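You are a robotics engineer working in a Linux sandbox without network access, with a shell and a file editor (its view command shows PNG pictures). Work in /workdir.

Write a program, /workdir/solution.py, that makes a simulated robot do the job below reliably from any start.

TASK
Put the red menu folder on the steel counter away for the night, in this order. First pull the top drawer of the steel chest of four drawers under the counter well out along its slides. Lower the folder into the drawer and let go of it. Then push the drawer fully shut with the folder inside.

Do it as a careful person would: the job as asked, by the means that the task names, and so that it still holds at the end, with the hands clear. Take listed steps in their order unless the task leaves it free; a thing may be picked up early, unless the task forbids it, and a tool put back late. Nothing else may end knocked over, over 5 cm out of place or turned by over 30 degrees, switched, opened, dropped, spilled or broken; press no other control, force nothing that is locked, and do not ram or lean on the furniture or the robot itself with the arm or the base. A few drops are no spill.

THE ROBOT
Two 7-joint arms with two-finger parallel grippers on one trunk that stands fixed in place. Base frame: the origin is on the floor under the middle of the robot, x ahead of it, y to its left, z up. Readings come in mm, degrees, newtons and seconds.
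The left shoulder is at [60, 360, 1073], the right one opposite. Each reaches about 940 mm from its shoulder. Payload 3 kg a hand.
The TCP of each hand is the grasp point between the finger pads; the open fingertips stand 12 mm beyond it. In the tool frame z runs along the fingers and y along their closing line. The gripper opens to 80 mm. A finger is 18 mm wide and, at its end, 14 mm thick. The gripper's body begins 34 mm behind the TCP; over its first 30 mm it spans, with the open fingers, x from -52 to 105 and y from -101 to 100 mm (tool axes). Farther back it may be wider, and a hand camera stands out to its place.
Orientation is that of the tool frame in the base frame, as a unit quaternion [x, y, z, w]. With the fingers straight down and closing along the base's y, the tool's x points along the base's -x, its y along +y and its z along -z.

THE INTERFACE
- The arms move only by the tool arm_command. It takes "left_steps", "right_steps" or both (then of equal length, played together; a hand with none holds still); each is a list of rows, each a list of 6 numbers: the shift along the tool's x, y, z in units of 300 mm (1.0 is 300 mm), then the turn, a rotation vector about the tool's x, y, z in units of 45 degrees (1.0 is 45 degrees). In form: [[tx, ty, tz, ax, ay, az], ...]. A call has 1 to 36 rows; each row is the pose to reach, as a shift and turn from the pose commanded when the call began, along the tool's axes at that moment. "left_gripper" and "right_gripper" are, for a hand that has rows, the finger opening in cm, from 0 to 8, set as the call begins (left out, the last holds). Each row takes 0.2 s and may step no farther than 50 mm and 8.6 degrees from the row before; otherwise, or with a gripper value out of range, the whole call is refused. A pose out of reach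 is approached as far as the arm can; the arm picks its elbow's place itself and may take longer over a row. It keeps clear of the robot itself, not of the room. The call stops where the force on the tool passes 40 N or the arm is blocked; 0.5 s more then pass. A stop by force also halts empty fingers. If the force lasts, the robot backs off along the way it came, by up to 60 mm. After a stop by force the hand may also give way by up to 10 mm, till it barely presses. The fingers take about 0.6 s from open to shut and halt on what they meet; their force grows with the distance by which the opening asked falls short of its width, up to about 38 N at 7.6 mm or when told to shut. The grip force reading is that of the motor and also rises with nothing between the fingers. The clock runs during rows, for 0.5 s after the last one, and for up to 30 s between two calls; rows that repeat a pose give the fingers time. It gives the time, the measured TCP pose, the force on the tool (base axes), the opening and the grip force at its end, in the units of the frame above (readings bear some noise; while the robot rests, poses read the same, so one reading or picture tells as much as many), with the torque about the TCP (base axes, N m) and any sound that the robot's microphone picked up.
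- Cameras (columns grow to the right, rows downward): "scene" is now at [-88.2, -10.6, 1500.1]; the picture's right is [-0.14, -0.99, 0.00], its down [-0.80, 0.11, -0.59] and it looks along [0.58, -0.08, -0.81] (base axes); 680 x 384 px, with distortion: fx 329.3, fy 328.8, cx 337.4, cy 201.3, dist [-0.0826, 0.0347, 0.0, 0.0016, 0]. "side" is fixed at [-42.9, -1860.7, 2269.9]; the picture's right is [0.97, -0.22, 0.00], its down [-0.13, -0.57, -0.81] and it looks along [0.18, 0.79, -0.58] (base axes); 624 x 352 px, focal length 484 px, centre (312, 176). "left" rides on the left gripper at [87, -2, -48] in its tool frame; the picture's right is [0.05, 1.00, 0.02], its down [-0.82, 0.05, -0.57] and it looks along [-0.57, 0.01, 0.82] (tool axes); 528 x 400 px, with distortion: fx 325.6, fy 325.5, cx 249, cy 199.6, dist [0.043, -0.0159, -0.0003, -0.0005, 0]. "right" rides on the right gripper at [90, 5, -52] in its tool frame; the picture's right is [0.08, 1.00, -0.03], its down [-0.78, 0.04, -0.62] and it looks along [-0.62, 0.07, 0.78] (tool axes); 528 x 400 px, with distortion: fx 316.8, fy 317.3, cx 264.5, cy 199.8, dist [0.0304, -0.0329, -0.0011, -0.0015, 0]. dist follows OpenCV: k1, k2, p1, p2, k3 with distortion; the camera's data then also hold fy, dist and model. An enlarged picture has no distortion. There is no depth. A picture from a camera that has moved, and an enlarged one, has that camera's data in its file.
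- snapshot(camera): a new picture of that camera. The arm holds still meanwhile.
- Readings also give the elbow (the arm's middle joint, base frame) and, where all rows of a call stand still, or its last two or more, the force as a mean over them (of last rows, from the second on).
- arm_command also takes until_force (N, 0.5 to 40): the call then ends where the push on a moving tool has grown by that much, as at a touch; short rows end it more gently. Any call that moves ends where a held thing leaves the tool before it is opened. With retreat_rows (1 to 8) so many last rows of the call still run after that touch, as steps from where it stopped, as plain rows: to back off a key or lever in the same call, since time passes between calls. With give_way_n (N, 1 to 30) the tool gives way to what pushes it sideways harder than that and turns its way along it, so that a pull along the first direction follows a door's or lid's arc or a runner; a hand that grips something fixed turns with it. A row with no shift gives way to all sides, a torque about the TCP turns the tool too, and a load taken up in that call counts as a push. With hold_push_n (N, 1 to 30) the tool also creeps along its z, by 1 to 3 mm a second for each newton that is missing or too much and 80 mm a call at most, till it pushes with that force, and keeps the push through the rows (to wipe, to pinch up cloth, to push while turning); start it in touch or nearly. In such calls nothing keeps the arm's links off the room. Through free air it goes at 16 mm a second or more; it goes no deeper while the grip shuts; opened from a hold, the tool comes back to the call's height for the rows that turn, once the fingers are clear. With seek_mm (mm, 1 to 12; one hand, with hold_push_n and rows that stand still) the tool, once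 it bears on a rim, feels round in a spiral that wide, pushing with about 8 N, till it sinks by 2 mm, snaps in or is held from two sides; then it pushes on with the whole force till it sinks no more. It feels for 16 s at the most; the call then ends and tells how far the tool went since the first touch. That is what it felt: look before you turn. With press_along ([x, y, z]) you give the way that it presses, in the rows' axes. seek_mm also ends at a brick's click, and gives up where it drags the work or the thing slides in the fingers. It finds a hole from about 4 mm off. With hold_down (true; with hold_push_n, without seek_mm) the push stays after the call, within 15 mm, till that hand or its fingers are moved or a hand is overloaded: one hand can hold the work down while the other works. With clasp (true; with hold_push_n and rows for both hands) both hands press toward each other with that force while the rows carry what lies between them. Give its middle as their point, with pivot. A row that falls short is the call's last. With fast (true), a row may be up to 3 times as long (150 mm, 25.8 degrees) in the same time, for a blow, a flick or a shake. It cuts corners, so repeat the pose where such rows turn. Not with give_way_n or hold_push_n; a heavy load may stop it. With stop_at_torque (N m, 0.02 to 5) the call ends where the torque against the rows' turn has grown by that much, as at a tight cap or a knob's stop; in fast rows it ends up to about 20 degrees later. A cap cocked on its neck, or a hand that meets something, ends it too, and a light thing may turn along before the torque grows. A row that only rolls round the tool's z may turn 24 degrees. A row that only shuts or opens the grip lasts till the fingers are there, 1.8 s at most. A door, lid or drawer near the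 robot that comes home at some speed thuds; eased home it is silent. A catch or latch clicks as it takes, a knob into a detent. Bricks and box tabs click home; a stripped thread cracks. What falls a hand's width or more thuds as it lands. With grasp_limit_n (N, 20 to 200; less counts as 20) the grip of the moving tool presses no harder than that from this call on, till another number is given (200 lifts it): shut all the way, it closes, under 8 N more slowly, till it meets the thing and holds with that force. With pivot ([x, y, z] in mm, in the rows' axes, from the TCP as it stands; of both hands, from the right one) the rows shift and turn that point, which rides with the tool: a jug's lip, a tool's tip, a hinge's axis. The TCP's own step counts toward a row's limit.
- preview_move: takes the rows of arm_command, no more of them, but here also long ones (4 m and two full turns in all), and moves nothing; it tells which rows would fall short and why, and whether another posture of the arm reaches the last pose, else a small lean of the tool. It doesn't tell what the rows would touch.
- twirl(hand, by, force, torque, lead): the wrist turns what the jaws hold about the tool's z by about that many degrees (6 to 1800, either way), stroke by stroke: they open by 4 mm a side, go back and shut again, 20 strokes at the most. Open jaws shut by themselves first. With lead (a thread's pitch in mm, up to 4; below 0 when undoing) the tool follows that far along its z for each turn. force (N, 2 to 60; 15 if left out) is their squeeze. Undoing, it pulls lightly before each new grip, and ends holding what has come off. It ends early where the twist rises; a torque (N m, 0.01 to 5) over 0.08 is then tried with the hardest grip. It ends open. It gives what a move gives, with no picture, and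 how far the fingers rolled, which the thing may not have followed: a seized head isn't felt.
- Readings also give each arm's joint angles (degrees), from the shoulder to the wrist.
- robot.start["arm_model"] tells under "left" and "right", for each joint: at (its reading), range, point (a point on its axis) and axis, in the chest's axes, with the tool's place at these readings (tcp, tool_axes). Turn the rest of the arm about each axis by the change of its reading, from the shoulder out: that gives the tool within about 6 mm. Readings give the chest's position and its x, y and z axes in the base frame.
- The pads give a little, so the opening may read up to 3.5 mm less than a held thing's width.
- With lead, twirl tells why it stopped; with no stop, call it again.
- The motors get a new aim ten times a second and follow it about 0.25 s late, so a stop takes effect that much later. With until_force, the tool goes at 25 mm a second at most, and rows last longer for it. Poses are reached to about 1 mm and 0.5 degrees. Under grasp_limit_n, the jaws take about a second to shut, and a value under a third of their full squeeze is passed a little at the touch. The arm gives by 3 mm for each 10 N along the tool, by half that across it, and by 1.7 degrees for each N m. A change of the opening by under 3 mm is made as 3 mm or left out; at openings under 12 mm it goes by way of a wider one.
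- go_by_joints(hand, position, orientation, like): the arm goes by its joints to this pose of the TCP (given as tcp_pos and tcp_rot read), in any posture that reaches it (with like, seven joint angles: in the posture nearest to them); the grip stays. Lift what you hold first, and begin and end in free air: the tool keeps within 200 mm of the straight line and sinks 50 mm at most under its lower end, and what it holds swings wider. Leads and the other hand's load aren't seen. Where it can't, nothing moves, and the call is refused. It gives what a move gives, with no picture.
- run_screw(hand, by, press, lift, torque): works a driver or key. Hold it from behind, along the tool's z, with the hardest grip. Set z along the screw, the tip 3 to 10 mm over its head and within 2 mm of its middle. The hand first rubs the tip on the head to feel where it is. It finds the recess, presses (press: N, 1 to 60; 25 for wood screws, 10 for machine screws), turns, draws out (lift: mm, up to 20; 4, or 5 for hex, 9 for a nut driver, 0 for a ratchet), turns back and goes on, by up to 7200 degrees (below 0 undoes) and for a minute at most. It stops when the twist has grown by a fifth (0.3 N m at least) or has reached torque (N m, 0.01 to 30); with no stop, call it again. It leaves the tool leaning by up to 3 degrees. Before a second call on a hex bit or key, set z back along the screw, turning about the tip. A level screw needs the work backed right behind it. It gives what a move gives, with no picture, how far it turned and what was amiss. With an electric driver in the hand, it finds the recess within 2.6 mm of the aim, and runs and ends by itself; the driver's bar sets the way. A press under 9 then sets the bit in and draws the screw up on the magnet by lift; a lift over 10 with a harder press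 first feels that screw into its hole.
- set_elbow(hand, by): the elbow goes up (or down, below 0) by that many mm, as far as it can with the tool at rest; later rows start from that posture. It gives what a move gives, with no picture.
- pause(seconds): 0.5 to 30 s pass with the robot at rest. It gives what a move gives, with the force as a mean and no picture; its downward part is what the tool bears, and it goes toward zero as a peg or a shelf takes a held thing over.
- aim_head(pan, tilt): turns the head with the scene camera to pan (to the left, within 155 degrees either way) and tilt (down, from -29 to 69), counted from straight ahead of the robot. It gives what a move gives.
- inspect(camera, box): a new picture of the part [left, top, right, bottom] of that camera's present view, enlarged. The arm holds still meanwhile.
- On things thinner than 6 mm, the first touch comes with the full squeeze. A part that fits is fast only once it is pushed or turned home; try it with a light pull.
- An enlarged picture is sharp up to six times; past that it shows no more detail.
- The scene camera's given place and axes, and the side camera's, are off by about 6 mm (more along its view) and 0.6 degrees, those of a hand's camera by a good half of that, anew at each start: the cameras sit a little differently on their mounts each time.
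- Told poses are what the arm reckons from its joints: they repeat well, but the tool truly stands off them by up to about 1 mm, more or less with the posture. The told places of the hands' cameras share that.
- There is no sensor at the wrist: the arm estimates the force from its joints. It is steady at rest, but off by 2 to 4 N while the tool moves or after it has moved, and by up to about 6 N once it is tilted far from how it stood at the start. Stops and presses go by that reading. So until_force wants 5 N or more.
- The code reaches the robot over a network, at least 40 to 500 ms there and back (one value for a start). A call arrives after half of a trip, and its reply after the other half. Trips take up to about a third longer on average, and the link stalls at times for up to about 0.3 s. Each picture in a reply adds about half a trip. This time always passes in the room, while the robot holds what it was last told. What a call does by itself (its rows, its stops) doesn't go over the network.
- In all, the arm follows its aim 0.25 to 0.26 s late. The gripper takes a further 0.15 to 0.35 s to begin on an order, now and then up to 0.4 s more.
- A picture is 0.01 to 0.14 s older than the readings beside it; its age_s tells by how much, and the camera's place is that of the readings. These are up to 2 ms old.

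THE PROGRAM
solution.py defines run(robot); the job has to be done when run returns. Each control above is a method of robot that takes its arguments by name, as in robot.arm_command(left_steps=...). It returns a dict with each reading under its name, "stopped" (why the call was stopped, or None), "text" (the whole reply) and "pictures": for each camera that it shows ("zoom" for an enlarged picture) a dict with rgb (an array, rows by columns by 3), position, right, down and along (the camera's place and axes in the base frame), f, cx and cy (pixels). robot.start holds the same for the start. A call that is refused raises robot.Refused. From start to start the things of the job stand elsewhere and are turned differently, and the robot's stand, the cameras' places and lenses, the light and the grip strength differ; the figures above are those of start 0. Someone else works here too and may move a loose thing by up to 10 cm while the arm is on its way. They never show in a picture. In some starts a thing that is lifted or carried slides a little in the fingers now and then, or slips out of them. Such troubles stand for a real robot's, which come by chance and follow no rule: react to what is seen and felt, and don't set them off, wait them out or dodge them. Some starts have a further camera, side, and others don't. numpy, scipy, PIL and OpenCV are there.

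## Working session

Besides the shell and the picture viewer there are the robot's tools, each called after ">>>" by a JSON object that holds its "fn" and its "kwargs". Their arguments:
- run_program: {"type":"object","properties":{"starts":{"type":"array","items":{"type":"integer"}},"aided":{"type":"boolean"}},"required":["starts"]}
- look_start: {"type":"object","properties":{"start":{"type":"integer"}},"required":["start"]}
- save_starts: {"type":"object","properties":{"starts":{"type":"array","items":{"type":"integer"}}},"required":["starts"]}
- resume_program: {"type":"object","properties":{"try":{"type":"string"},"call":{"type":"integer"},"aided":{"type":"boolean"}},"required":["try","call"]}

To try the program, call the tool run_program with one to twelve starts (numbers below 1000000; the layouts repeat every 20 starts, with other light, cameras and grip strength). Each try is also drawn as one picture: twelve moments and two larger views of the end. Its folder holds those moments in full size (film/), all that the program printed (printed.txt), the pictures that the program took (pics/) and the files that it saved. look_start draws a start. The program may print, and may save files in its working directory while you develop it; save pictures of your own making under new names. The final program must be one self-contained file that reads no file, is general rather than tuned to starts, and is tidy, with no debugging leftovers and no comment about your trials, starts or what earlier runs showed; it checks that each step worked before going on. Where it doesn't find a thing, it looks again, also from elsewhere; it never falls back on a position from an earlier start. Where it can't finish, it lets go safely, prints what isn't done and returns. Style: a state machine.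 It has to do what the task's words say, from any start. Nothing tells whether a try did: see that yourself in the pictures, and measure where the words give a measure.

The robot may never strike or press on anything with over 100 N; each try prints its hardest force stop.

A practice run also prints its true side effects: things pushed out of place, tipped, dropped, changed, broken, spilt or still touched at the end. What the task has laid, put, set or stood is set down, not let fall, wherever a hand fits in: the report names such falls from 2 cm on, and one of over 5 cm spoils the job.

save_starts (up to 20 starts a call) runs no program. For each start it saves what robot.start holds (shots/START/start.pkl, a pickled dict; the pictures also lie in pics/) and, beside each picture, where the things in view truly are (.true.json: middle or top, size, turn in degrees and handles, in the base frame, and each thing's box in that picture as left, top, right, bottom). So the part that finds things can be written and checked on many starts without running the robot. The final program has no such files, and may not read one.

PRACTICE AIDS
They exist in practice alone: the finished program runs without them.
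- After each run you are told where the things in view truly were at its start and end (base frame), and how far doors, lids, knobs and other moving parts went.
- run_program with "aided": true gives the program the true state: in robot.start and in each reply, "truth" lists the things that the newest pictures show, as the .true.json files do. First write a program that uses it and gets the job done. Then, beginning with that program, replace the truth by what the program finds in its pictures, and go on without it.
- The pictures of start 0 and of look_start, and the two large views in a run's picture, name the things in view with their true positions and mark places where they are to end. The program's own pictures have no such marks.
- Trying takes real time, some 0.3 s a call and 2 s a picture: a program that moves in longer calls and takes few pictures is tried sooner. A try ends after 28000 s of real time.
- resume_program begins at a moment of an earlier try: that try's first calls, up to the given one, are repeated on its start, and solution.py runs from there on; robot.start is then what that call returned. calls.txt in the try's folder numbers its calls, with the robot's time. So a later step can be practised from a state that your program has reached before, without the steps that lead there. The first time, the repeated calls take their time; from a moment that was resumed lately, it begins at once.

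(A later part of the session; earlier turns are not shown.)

>>> {"fn": "run_program", "kwargs": {"starts": [222,223,224,225,226,227,228,229,230,231]}}

```text
start 222: the program ran to its end; ended at 173 s after 81 calls; force stops 0; side effects: none; picture: runs/066_start222/film.png
truly, at the start (base frame, mm): bar tool drawer middle [886.0, -46.0, 708.0], slid to 0.0 (shut 0.0, open 484.0); menu folder middle [859.0, -192.0, 874.0], turned -18.0 degrees; polisher's switch middle [707.0, 80.0, 906.0], turned to -0.0 degrees (shut 0.0, open 50.0); polishing brush middle [832.0, 83.0, 1037.0], turned to 0.0 degrees (shut 0.0, open 360.0); highball glass middle [842.0, -451.0, 936.0], turned -147.0 degrees; glasswasher power switch middle [708.0, -428.0, 771.0], turned to 50.0 degrees (shut 0.0, open 50.0); beer glass middle [746.0, -599.0, 939.0], turned 152.0 degrees; glasswasher programme dial middle [715.0, -528.0, 764.0], turned to -0.0 degrees (shut 0.0, open 90.0); tumbler middle [895.0, -556.0, 916.0], turned -177.0 degrees
truly, at the end (base frame, mm): bar tool drawer middle [886.0, -46.0, 708.0], slid to -0.0 (shut 0.0, open 484.0); menu folder middle [1058.0, -88.0, 671.0], turned 1.0 degrees
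truly, parts that move: bar tool drawer slides from 0 (shut) to 484 (open) mm: 0 at the start, 0 to 402.6 on the way, -0 at the end; polisher's switch turns from 0 (shut) to 50 (open) degrees: -0 at the start, -0 to -0 on the way, -0 at the end; polishing brush turns from 0 (shut) to 360 (open) degrees: 0 at the start, 0 to 0 on the way, 0 at the end; glasswasher power switch turns from 0 (shut) to 50 (open) degrees: 50 at the start, 50 to 50 on the way, 50 at the end; glasswasher programme dial turns from 0 (shut) to 90 (open) degrees: -0 at the start, -0 to -0 on the way, -0 at the end; coaster drawer slides from 0 (shut) to 484 (open) mm: 0 at the start, 0 to 0 on the way, 0 at the end; cloth drawer slides from 0 (shut) to 484 (open) mm: 0 at the start, 0 to 0 on the way, 0 at the end; lid of the olive well turns from 0 (shut) to 95 (open) degrees: -0 at the start, -0 to -0 on the way, -0 at the end

start 223: the program ran to its end; ended at 212 s after 93 calls; force stops 0; side effects: none; picture: runs/066_start223/film.png
truly, at the start (base frame, mm): bar tool drawer middle [854.0, 28.0, 704.0], slid to 31.9 (shut 0.0, open 484.0); menu folder middle [921.0, -130.0, 870.0], turned 109.0 degrees; polisher's switch middle [695.0, 141.0, 903.0], turned to -0.0 degrees (shut 0.0, open 50.0); polishing brush middle [820.0, 155.0, 1034.0], turned to 0.0 degrees (shut 0.0, open 360.0); highball glass middle [769.0, -337.0, 932.0], turned -65.0 degrees; glasswasher power switch middle [743.0, -365.0, 767.0], turned to 50.0 degrees (shut 0.0, open 50.0); beer glass middle [843.0, -505.0, 935.0], turned 106.0 degrees; glasswasher programme dial middle [759.0, -464.0, 760.0], turned to -0.0 degrees (shut 0.0, open 90.0); tumbler middle [938.0, -446.0, 912.0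], turned -176.0 degrees
truly, at the end (base frame, mm): bar tool drawer middle [886.0, 31.0, 704.0], slid to 0.0 (shut 0.0, open 484.0); menu folder middle [1019.0, -38.0, 668.0], turned 96.0 degrees
truly, parts that move: bar tool drawer slides from 0 (shut) to 484 (open) mm: 31.9 at the start, -0 to 397.2 on the way, 0 at the end; polisher's switch turns from 0 (shut) to 50 (open) degrees: -0 at the start, -0 to -0 on the way, -0 at the end; polishing brush turns from 0 (shut) to 360 (open) degrees: 0 at the start, 0 to 0 on the way, 0 at the end; glasswasher power switch turns from 0 (shut) to 50 (open) degrees: 50 at the start, 50 to 50 on the way, 50 at the end; glasswasher programme dial turns from 0 (shut) to 90 (open) degrees: -0 at the start, -0 to -0 on the way, -0 at the end; coaster drawer slides from 0 (shut) to 484 (open) mm: 0 at the start, 0 to 0 on the way, 0 at the end; lid of the olive well turns from 0 (shut) to 95 (open) degrees: -0 at the start, -0 to -0 on the way, -0 at the end; lid of the cherry well turns from 0 (shut) to 95 (open) degrees: -0 at the start, -0 to -0 on the way, -0 at the end
Setback in open_drawer: the right hand fell short of its goal

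start 224: the program ran to its end; ended at 155 s after 78 calls; force stops 0; side effects: menu folder was dropped, not set down; menu folder was let fall 14 cm into its place; picture: runs/066_start224/film.png
truly, at the start (base frame, mm): bar tool drawer middle [803.0, 2.0, 694.0], slid to 77.2 (shut 0.0, open 484.0); menu folder middle [791.0, -109.0, 861.0], turned 3.0 degrees; polishing brush middle [821.0, 134.0, 1024.0], turned to 0.0 degrees (shut 0.0, open 360.0); polisher's switch middle [696.0, 126.0, 893.0], turned to -0.0 degrees (shut 0.0, open 50.0); highball glass middle [777.0, -320.0, 923.0], turned -105.0 degrees; beer glass middle [743.0, -493.0, 926.0], turned 84.0 degrees; glasswasher power switch middle [715.0, -381.0, 758.0], turned to 50.0 degrees (shut 0.0, open 50.0)
truly, at the end (base frame, mm): bar tool drawer middle [880.0, 7.0, 694.0], slid to -0.0 (shut 0.0, open 484.0); menu folder middle [958.0, -139.0, 658.0], turned 10.0 degrees
truly, parts that move: bar tool drawer slides from 0 (shut) to 484 (open) mm: 77.2 at the start, -0 to 408.8 on the way, -0 at the end; polishing brush turns from 0 (shut) to 360 (open) degrees: 0 at the start, 0 to 0 on the way, 0 at the end; polisher's switch turns from 0 (shut) to 50 (open) degrees: -0 at the start, -0 to -0 on the way, -0 at the end; glasswasher power switch turns from 0 (shut) to 50 (open) degrees: 50 at the start, 50 to 50 on the way, 50 at the end; coaster drawer slides from 0 (shut) to 484 (open) mm: 0 at the start, 0 to 0 on the way, 0 at the end; lid of the olive well turns from 0 (shut) to 95 (open) degrees: -0 at the start, -0 to -0 on the way, -0 at the end; lid of the cherry well turns from 0 (shut) to 95 (open) degrees: -0 at the start, -0 to -0 on the way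, -0 at the end; glasswasher programme dial turns from 0 (shut) to 90 (open) degrees: 0 at the start, 0 to 0 on the way, 0 at the end
Setback in lower_folder: the folder has slipped out
Not done as asked: the folder slipped into the drawer before it was laid down.

start 225: the program ran to its end; ended at 159 s after 81 calls; force stops 0; side effects: none; picture: runs/066_start225/film.png
truly, at the start (base frame, mm): bar tool drawer middle [857.0, -130.0, 700.0], slid to 54.3 (shut 0.0, open 484.0); menu folder middle [821.0, -223.0, 866.0], turned -4.0 degrees; polisher's switch middle [745.0, 9.0, 899.0], turned to -0.0 degrees (shut 0.0, open 50.0); highball glass middle [752.0, -516.0, 928.0], turned -148.0 degrees; polishing brush middle [870.0, -1.0, 1030.0], turned to 0.0 degrees (shut 0.0, open 360.0); glasswasher power switch middle [696.0, -497.0, 763.0], turned to 50.0 degrees (shut 0.0, open 50.0); beer glass middle [744.0, -662.0, 931.0], turned 75.0 degrees
truly, at the end (base frame, mm): bar tool drawer middle [911.0, -134.0, 700.0], slid to -0.0 (shut 0.0, open 484.0); menu folder middle [1076.0, -185.0, 664.0], turned -4.0 degrees
truly, parts that move: bar tool drawer slides from 0 (shut) to 484 (open) mm: 54.3 at the start, -0 to 402.8 on the way, -0 at the end; polisher's switch turns from 0 (shut) to 50 (open) degrees: -0 at the start, -0 to -0 on the way, -0 at the end; polishing brush turns from 0 (shut) to 360 (open) degrees: 0 at the start, 0 to 0 on the way, 0 at the end; glasswasher power switch turns from 0 (shut) to 50 (open) degrees: 50 at the start, 50 to 50 on the way, 50 at the end; glasswasher programme dial turns from 0 (shut) to 90 (open) degrees: -0 at the start, -0 to -0 on the way, -0 at the end; coaster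 drawer slides from 0 (shut) to 484 (open) mm: 0 at the start, 0 to 0 on the way, 0 at the end; lid of the olive well turns from 0 (shut) to 95 (open) degrees: -0 at the start, -0 to -0 on the way, -0 at the end; lid of the cherry well turns from 0 (shut) to 95 (open) degrees: -0 at the start, -0 to -0 on the way, -0 at the end

start 226: the program ran to its end; ended at 160 s after 81 calls; force stops 0; side effects: none; picture: runs/066_start226/film.png
truly, at the start (base frame, mm): bar tool drawer middle [856.0, -131.0, 714.0], slid to 29.8 (shut 0.0, open 484.0); menu folder middle [848.0, -262.0, 880.0], turned 177.0 degrees; highball glass middle [769.0, -511.0, 942.0], turned -172.0 degrees; glasswasher power switch middle [668.0, -495.0, 777.0], turned to 50.0 degrees (shut 0.0, open 50.0); beer glass middle [798.0, -612.0, 945.0], turned 129.0 degrees; glasswasher programme dial middle [666.0, -595.0, 770.0], turned to -0.0 degrees (shut 0.0, open 90.0)
truly, at the end (base frame, mm): bar tool drawer middle [886.0, -133.0, 714.0], slid to -0.0 (shut 0.0, open 484.0); menu folder middle [1049.0, -193.0, 678.0], turned 175.0 degrees
truly, parts that move: bar tool drawer slides from 0 (shut) to 484 (open) mm: 29.8 at the start, -0 to 399.1 on the way, -0 at the end; glasswasher power switch turns from 0 (shut) to 50 (open) degrees: 50 at the start, 50 to 50 on the way, 50 at the end; glasswasher programme dial turns from 0 (shut) to 90 (open) degrees: -0 at the start, -0 to -0 on the way, -0 at the end; polisher's switch turns from 0 (shut) to 50 (open) degrees: -0 at the start, -0 to -0 on the way, -0 at the end; polishing brush turns from 0 (shut) to 360 (open) degrees: 0 at the start, 0 to 0 on the way, 0 at the end; coaster drawer slides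 from 0 (shut) to 484 (open) mm: 0 at the start, 0 to 0 on the way, 0 at the end; lid of the olive well turns from 0 (shut) to 95 (open) degrees: -0 at the start, -0 to -0 on the way, -0 at the end; lid of the cherry well turns from 0 (shut) to 95 (open) degrees: -0 at the start, -0 to -0 on the way, -0 at the end

start 227: the program ran to its end; ended at 166 s after 81 calls; force stops 0; side effects: none; picture: runs/066_start227/film.png
truly, at the start (base frame, mm): bar tool drawer middle [840.0, 24.0, 711.0], slid to 96.5 (shut 0.0, open 484.0); menu folder middle [857.0, -83.0, 878.0], turned 4.0 degrees; bar tool drawer top [953.0, 26.0, 665.0], turned -89.0 degrees; polisher's switch middle [757.0, 152.0, 910.0], turned to -0.0 degrees (shut 0.0, open 50.0); polishing brush middle [882.0, 154.0, 1041.0], turned to 0.0 degrees (shut 0.0, open 360.0); highball glass middle [797.0, -340.0, 940.0], turned -115.0 degrees; glasswasher power switch middle [756.0, -356.0, 774.0], turned to 50.0 degrees (shut 0.0, open 50.0)
truly, at the end (base frame, mm): bar tool drawer middle [936.0, 25.0, 711.0], slid to -0.0 (shut 0.0, open 484.0); menu folder middle [1063.0, -18.0, 675.0], turned 1.0 degrees
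truly, parts that move: bar tool drawer slides from 0 (shut) to 484 (open) mm: 96.5 at the start, -0 to 391.1 on the way, -0 at the end; polisher's switch turns from 0 (shut) to 50 (open) degrees: -0 at the start, -0 to -0 on the way, -0 at the end; polishing brush turns from 0 (shut) to 360 (open) degrees: 0 at the start, 0 to 0 on the way, 0 at the end; glasswasher power switch turns from 0 (shut) to 50 (open) degrees: 50 at the start, 50 to 50 on the way, 50 at the end; glasswasher programme dial turns from 0 (shut) to 90 (open) degrees: -0 at the start, -0 to -0 on the way, -0 at the end; coaster drawer slides from 0 (shut) to 484 (open) mm: 0 at the start, 0 to 0 on the way, 0 at the end; lid of the olive well turns from 0 (shut) to 95 (open) degrees: -0 at the start, -0 to -0 on the way, -0 at the end; lid of the cherry well turns from 0 (shut) to 95 (open) degrees: -0 at the start, -0 to -0 on the way, -0 at the end

start 228: the program ran to its end; ended at 167 s after 81 calls; force stops 0; side effects: none; picture: runs/066_start228/film.png
truly, at the start (base frame, mm): bar tool drawer middle [890.0, 22.0, 699.0], slid to 0.0 (shut 0.0, open 484.0); menu folder middle [793.0, -77.0, 865.0], turned 1.0 degrees; polisher's switch middle [711.0, 149.0, 897.0], turned to -0.0 degrees (shut 0.0, open 50.0); polishing brush middle [836.0, 151.0, 1028.0], turned to 0.0 degrees (shut 0.0, open 360.0); highball glass middle [753.0, -332.0, 927.0], turned -168.0 degrees; beer glass middle [729.0, -524.0, 930.0], turned 96.0 degrees; glasswasher power switch middle [710.0, -359.0, 762.0], turned to 50.0 degrees (shut 0.0, open 50.0); tumbler middle [877.0, -338.0, 907.0], turned 128.0 degrees
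truly, at the end (base frame, mm): bar tool drawer middle [890.0, 22.0, 699.0], slid to 0.0 (shut 0.0, open 484.0); menu folder middle [1052.0, -11.0, 662.0], turned 0.0 degrees
truly, parts that move: bar tool drawer slides from 0 (shut) to 484 (open) mm: 0 at the start, 0 to 396.2 on the way, 0 at the end; polisher's switch turns from 0 (shut) to 50 (open) degrees: -0 at the start, -0 to -0 on the way, -0 at the end; polishing brush turns from 0 (shut) to 360 (open) degrees: 0 at the start, 0 to 0 on the way, 0 at the end; glasswasher power switch turns from 0 (shut) to 50 (open) degrees: 50 at the start, 50 to 50 on the way, 50 at the end; coaster drawer slides from 0 (shut) to 484 (open) mm: 0 at the start, 0 to 0 on the way, 0 at the end; cloth drawer slides from 0 (shut) to 484 (open) mm: 0 at the start, 0 to 0 on the way, 0 at the end; lid of the olive well turns from 0 (shut) to 95 (open) degrees: -0 at the start, -0 to -0 on the way, -0 at the end; lid of the cherry well turns from 0 (shut) to 95 (open) degrees: -0 at the start, -0 to -0 on the way, -0 at the end

start 229: the program ran to its end; ended at 183 s after 81 calls; force stops 0; side effects: none; picture: runs/066_start229/film.png
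truly, at the start (base frame, mm): bar tool drawer middle [758.0, -123.0, 702.0], slid to 61.3 (shut 0.0, open 484.0); menu folder middle [701.0, -254.0, 869.0], turned 152.0 degrees; highball glass middle [469.0, -293.0, 931.0], turned -130.0 degrees; polishing brush middle [854.0, -35.0, 1032.0], turned to 0.0 degrees (shut 0.0, open 360.0); tumbler middle [547.0, -430.0, 911.0], turned 95.0 degrees; polisher's switch middle [763.0, 51.0, 901.0], turned to -0.0 degrees (shut 0.0, open 50.0); lid of the olive well middle [891.0, -425.0, 921.0], turned to -0.0 degrees (shut 0.0, open 95.0); lid of the cherry well middle [823.0, -498.0, 921.0], turned to -0.0 degrees (shut 0.0, open 95.0); beer glass middle [374.0, -427.0, 933.0], turned 65.0 degrees; olive middle [875.0, -432.0, 873.0], turned 91.0 degrees; cherry middle [807.0, -509.0, 873.0], turned -66.0 degrees; onion middle [749.0, -540.0, 873.0], turned 107.0 degrees; lid of the onion well middle [754.0, -571.0, 921.0], turned to -0.0 degrees (shut 0.0, open 95.0); olive middle [914.0, -438.0, 873.0], turned -155.0 degrees; glasswasher power switch middle [408.0, -313.0, 765.0], turned to 50.0 degrees (shut 0.0, open 50.0); cherry middle [848.0, -512.0, 873.0], turned -61.0 degrees
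truly, at the end (base frame, mm): bar tool drawer middle [803.0, -165.0, 702.0], slid to -0.0 (shut 0.0, open 484.0); menu folder middle [879.0, -293.0, 666.0], turned 137.0 degrees; beer glass middle [374.0, -427.0, 933.0], turned 65.0 degrees; highball glass middle [469.0, -293.0, 931.0], turned -130.0 degrees; tumbler middle [547.0, -430.0, 911.0], turned 95.0 degrees; orange middle [271.0, -538.0, 893.0], turned 93.0 degrees; orange middle [348.0, -603.0, 893.0], turned 91.0 degrees
truly, parts that move: bar tool drawer slides from 0 (shut) to 484 (open) mm: 61.3 at the start, -0 to 359.3 on the way, -0 at the end; polishing brush turns from 0 (shut) to 360 (open) degrees: 0 at the start, 0 to 0 on the way, 0 at the end; polisher's switch turns from 0 (shut) to 50 (open) degrees: -0 at the start, -0 to -0 on the way, -0 at the end; lid of the olive well turns from 0 (shut) to 95 (open) degrees: -0 at the start, -0 to -0 on the way, -0 at the end; lid of the cherry well turns from 0 (shut) to 95 (open) degrees: -0 at the start, -0 to -0 on the way, -0 at the end; lid of the onion well turns from 0 (shut) to 95 (open) degrees: -0 at the start, -0 to -0 on the way, -0 at the end; glasswasher power switch turns from 0 (shut) to 50 (open) degrees: 50 at the start, 50 to 50 on the way, 50 at the end; glasswasher programme dial turns from 0 (shut) to 90 (open) degrees: -0 at the start, -0 to -0 on the way, -0 at the end

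start 230: the program ran to its end; ended at 167 s after 81 calls; force stops 0; side effects: none; picture: runs/066_start230/film.png
truly, at the start (base frame, mm): bar tool drawer middle [839.0, -158.0, 709.0], slid to 0.0 (shut 0.0, open 484.0); menu folder middle [721.0, -271.0, 876.0], turned -47.0 degrees; highball glass middle [515.0, -314.0, 938.0], turned 154.0 degrees; polisher's switch middle [794.0, 57.0, 908.0], turned to -0.0 degrees (shut 0.0, open 50.0); beer glass middle [471.0, -515.0, 940.0], turned 142.0 degrees; glasswasher power switch middle [447.0, -314.0, 772.0], turned to 50.0 degrees (shut 0.0, open 50.0); polishing brush middle [888.0, -27.0, 1039.0], turned to 0.0 degrees (shut 0.0, open 360.0); glasswasher programme dial middle [385.0, -392.0, 765.0], turned to -0.0 degrees (shut 0.0, open 90.0); tumbler middle [603.0, -560.0, 918.0], turned 84.0 degrees
truly, at the end (base frame, mm): bar tool drawer middle [839.0, -158.0, 709.0], slid to -0.0 (shut 0.0, open 484.0); menu folder middle [903.0, -272.0, 673.0], turned -41.0 degrees; beer glass middle [471.0, -515.0, 940.0], turned 142.0 degrees; highball glass middle [515.0, -314.0, 938.0], turned 154.0 degrees; orange middle [370.0, -578.0, 900.0], turned 99.0 degrees; orange middle [270.0, -544.0, 900.0], turned 3.0 degrees; tumbler middle [603.0, -560.0, 918.0], turned 84.0 degrees
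truly, parts that move: bar tool drawer slides from 0 (shut) to 484 (open) mm: 0 at the start, 0 to 397.4 on the way, -0 at the end; polisher's switch turns from 0 (shut) to 50 (open) degrees: -0 at the start, -0 to -0 on the way, -0 at the end; glasswasher power switch turns from 0 (shut) to 50 (open) degrees: 50 at the start, 50 to 50 on the way, 50 at the end; polishing brush turns from 0 (shut) to 360 (open) degrees: 0 at the start, 0 to 0 on the way, 0 at the end; glasswasher programme dial turns from 0 (shut) to 90 (open) degrees: -0 at the start, -0 to -0 on the way, -0 at the end; coaster drawer slides from 0 (shut) to 484 (open) mm: 0 at the start, 0 to 0 on the way, 0 at the end; cloth drawer slides from 0 (shut) to 484 (open) mm: 0 at the start, 0 to 0 on the way, 0 at the end; lid of the olive well turns from 0 (shut) to 95 (open) degrees: -0 at the start, -0 to -0 on the way, -0 at the end

start 231: the program ran to its end; ended at 166 s after 81 calls; force stops 0; side effects: none; picture: runs/066_start231/film.png
truly, at the start (base frame, mm): bar tool drawer middle [880.0, -30.0, 701.0], slid to 35.1 (shut 0.0, open 484.0); menu folder middle [828.0, -183.0, 868.0], turned -6.0 degrees; polisher's switch middle [740.0, 101.0, 900.0], turned to -0.0 degrees (shut 0.0, open 50.0); highball glass middle [792.0, -380.0, 930.0], turned -107.0 degrees; polishing brush middle [865.0, 100.0, 1031.0], turned to 0.0 degrees (shut 0.0, open 360.0); glasswasher power switch middle [725.0, -407.0, 764.0], turned to 50.0 degrees (shut 0.0, open 50.0)
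truly, at the end (base frame, mm): bar tool drawer middle [915.0, -31.0, 701.0], slid to -0.0 (shut 0.0, open 484.0); menu folder middle [1077.0, -75.0, 665.0], turned 0.0 degrees
truly, parts that move: bar tool drawer slides from 0 (shut) to 484 (open) mm: 35.1 at the start, -0 to 400.1 on the way, -0 at the end; polisher's switch turns from 0 (shut) to 50 (open) degrees: -0 at the start, -0 to -0 on the way, -0 at the end; polishing brush turns from 0 (shut) to 360 (open) degrees: 0 at the start, 0 to 0 on the way, 0 at the end; glasswasher power switch turns from 0 (shut) to 50 (open) degrees: 50 at the start, 50 to 50 on the way, 50 at the end; glasswasher programme dial turns from 0 (shut) to 90 (open) degrees: -0 at the start, -0 to -0 on the way, -0 at the end; coaster drawer slides from 0 (shut) to 484 (open) mm: 0 at the start, 0 to 0 on the way, 0 at the end; lid of the olive well turns from 0 (shut) to 95 (open) degrees: -0 at the start, -0 to -0 on the way, -0 at the end; lid of the cherry well turns from 0 (shut) to 95 (open) degrees: -0 at the start, -0 to -0 on the way, -0 at the end
```

View /workdir/runs/066_start223/film.png

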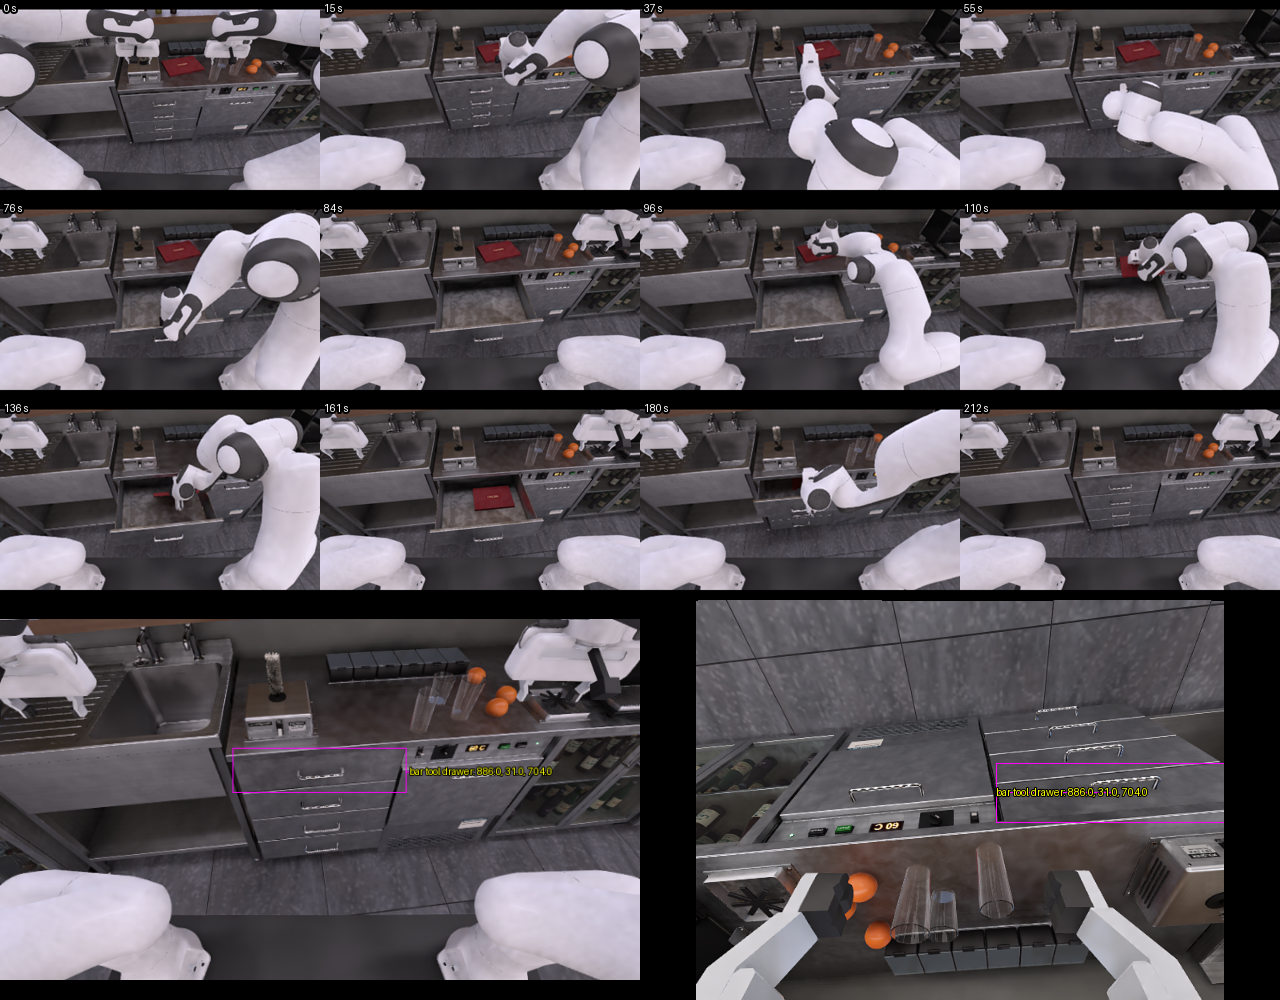

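View /workdir/runs/066_start224/film.png

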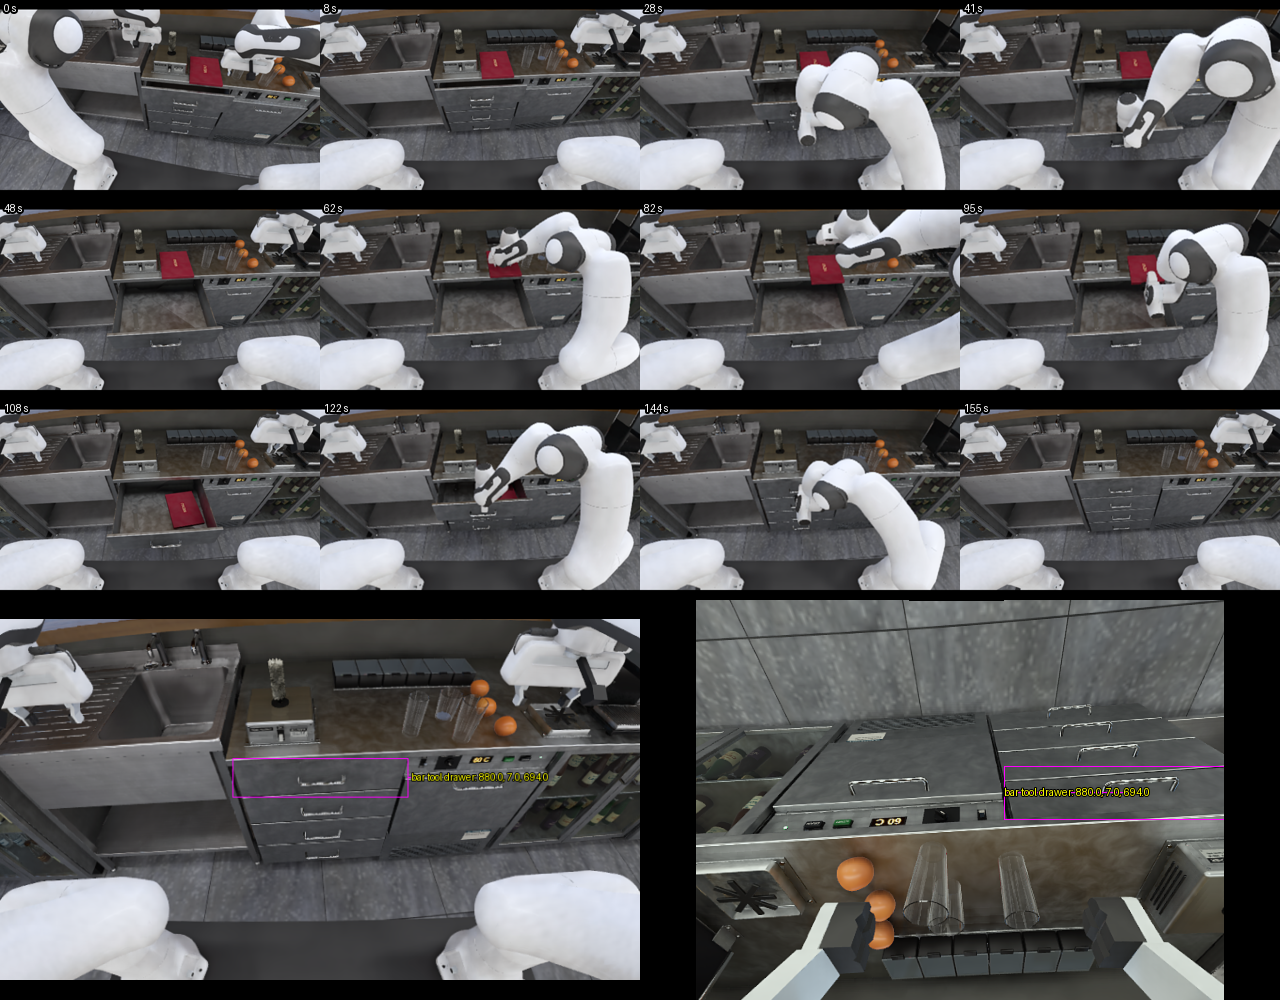

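View /workdir/runs/065_start219/film.png

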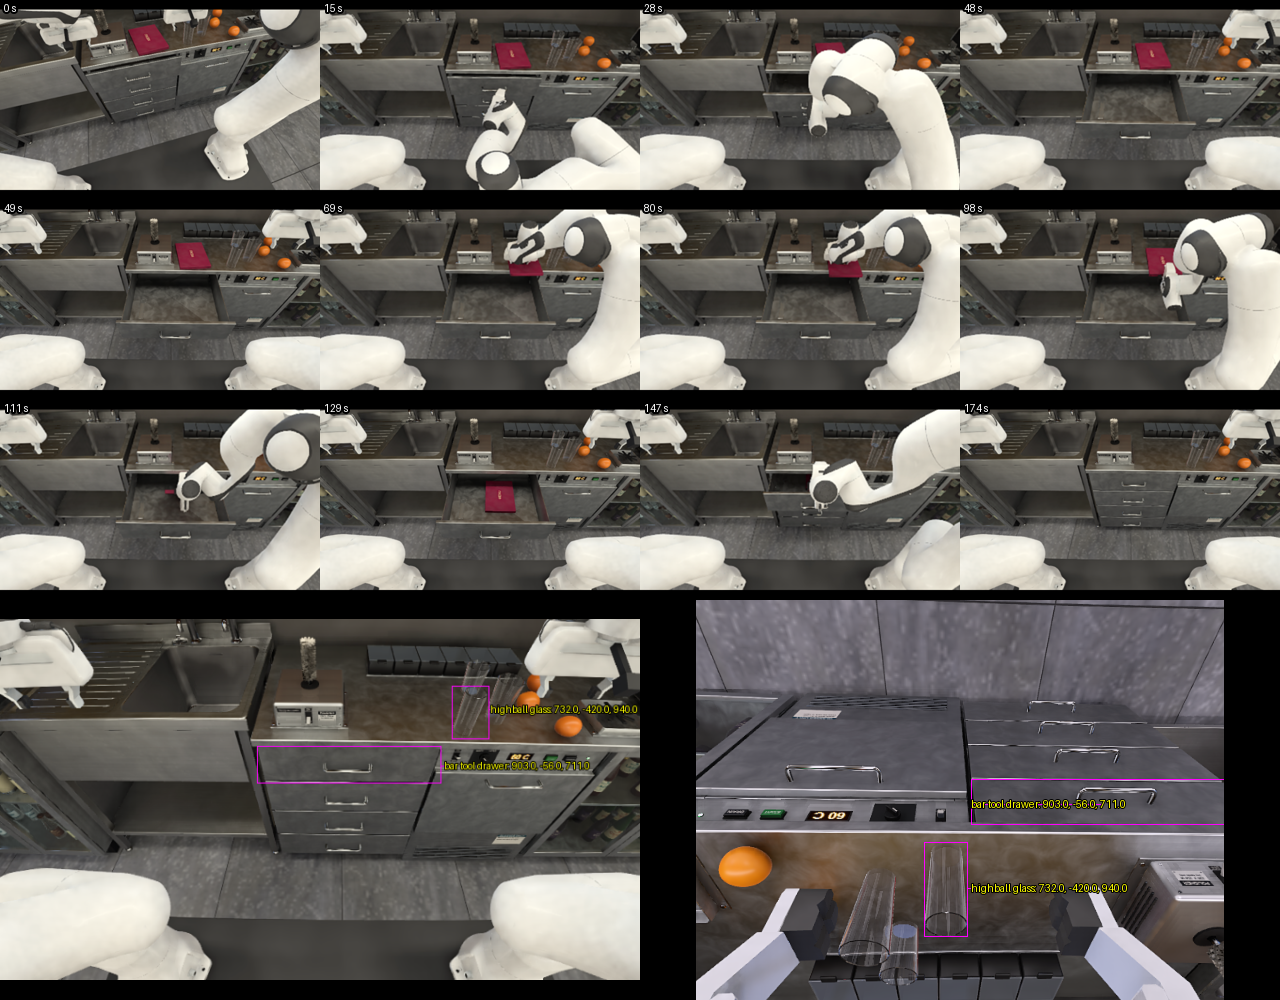

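```bash
cd /workdir && cmp solution.py runs/066_start231/solution.py && cmp solution.py runs/065_start212/solution.py && echo "solution.py is the file that was tested"; mkdir -p dev/good4 && cp solution.py dev/p_*.py dev/good4/; grep -n "print(" solution.py
```

```text
solution.py is the file that was tested
923:            print(f"Setback in {state.__name__}: {trouble}")
931:        print("Not done: the folder does not lie in the drawer.")
933:        print("Not done as asked: the folder slipped into the drawer before it was laid down.")
935:        print("Not done: the drawer is not shut with the folder inside.")
```

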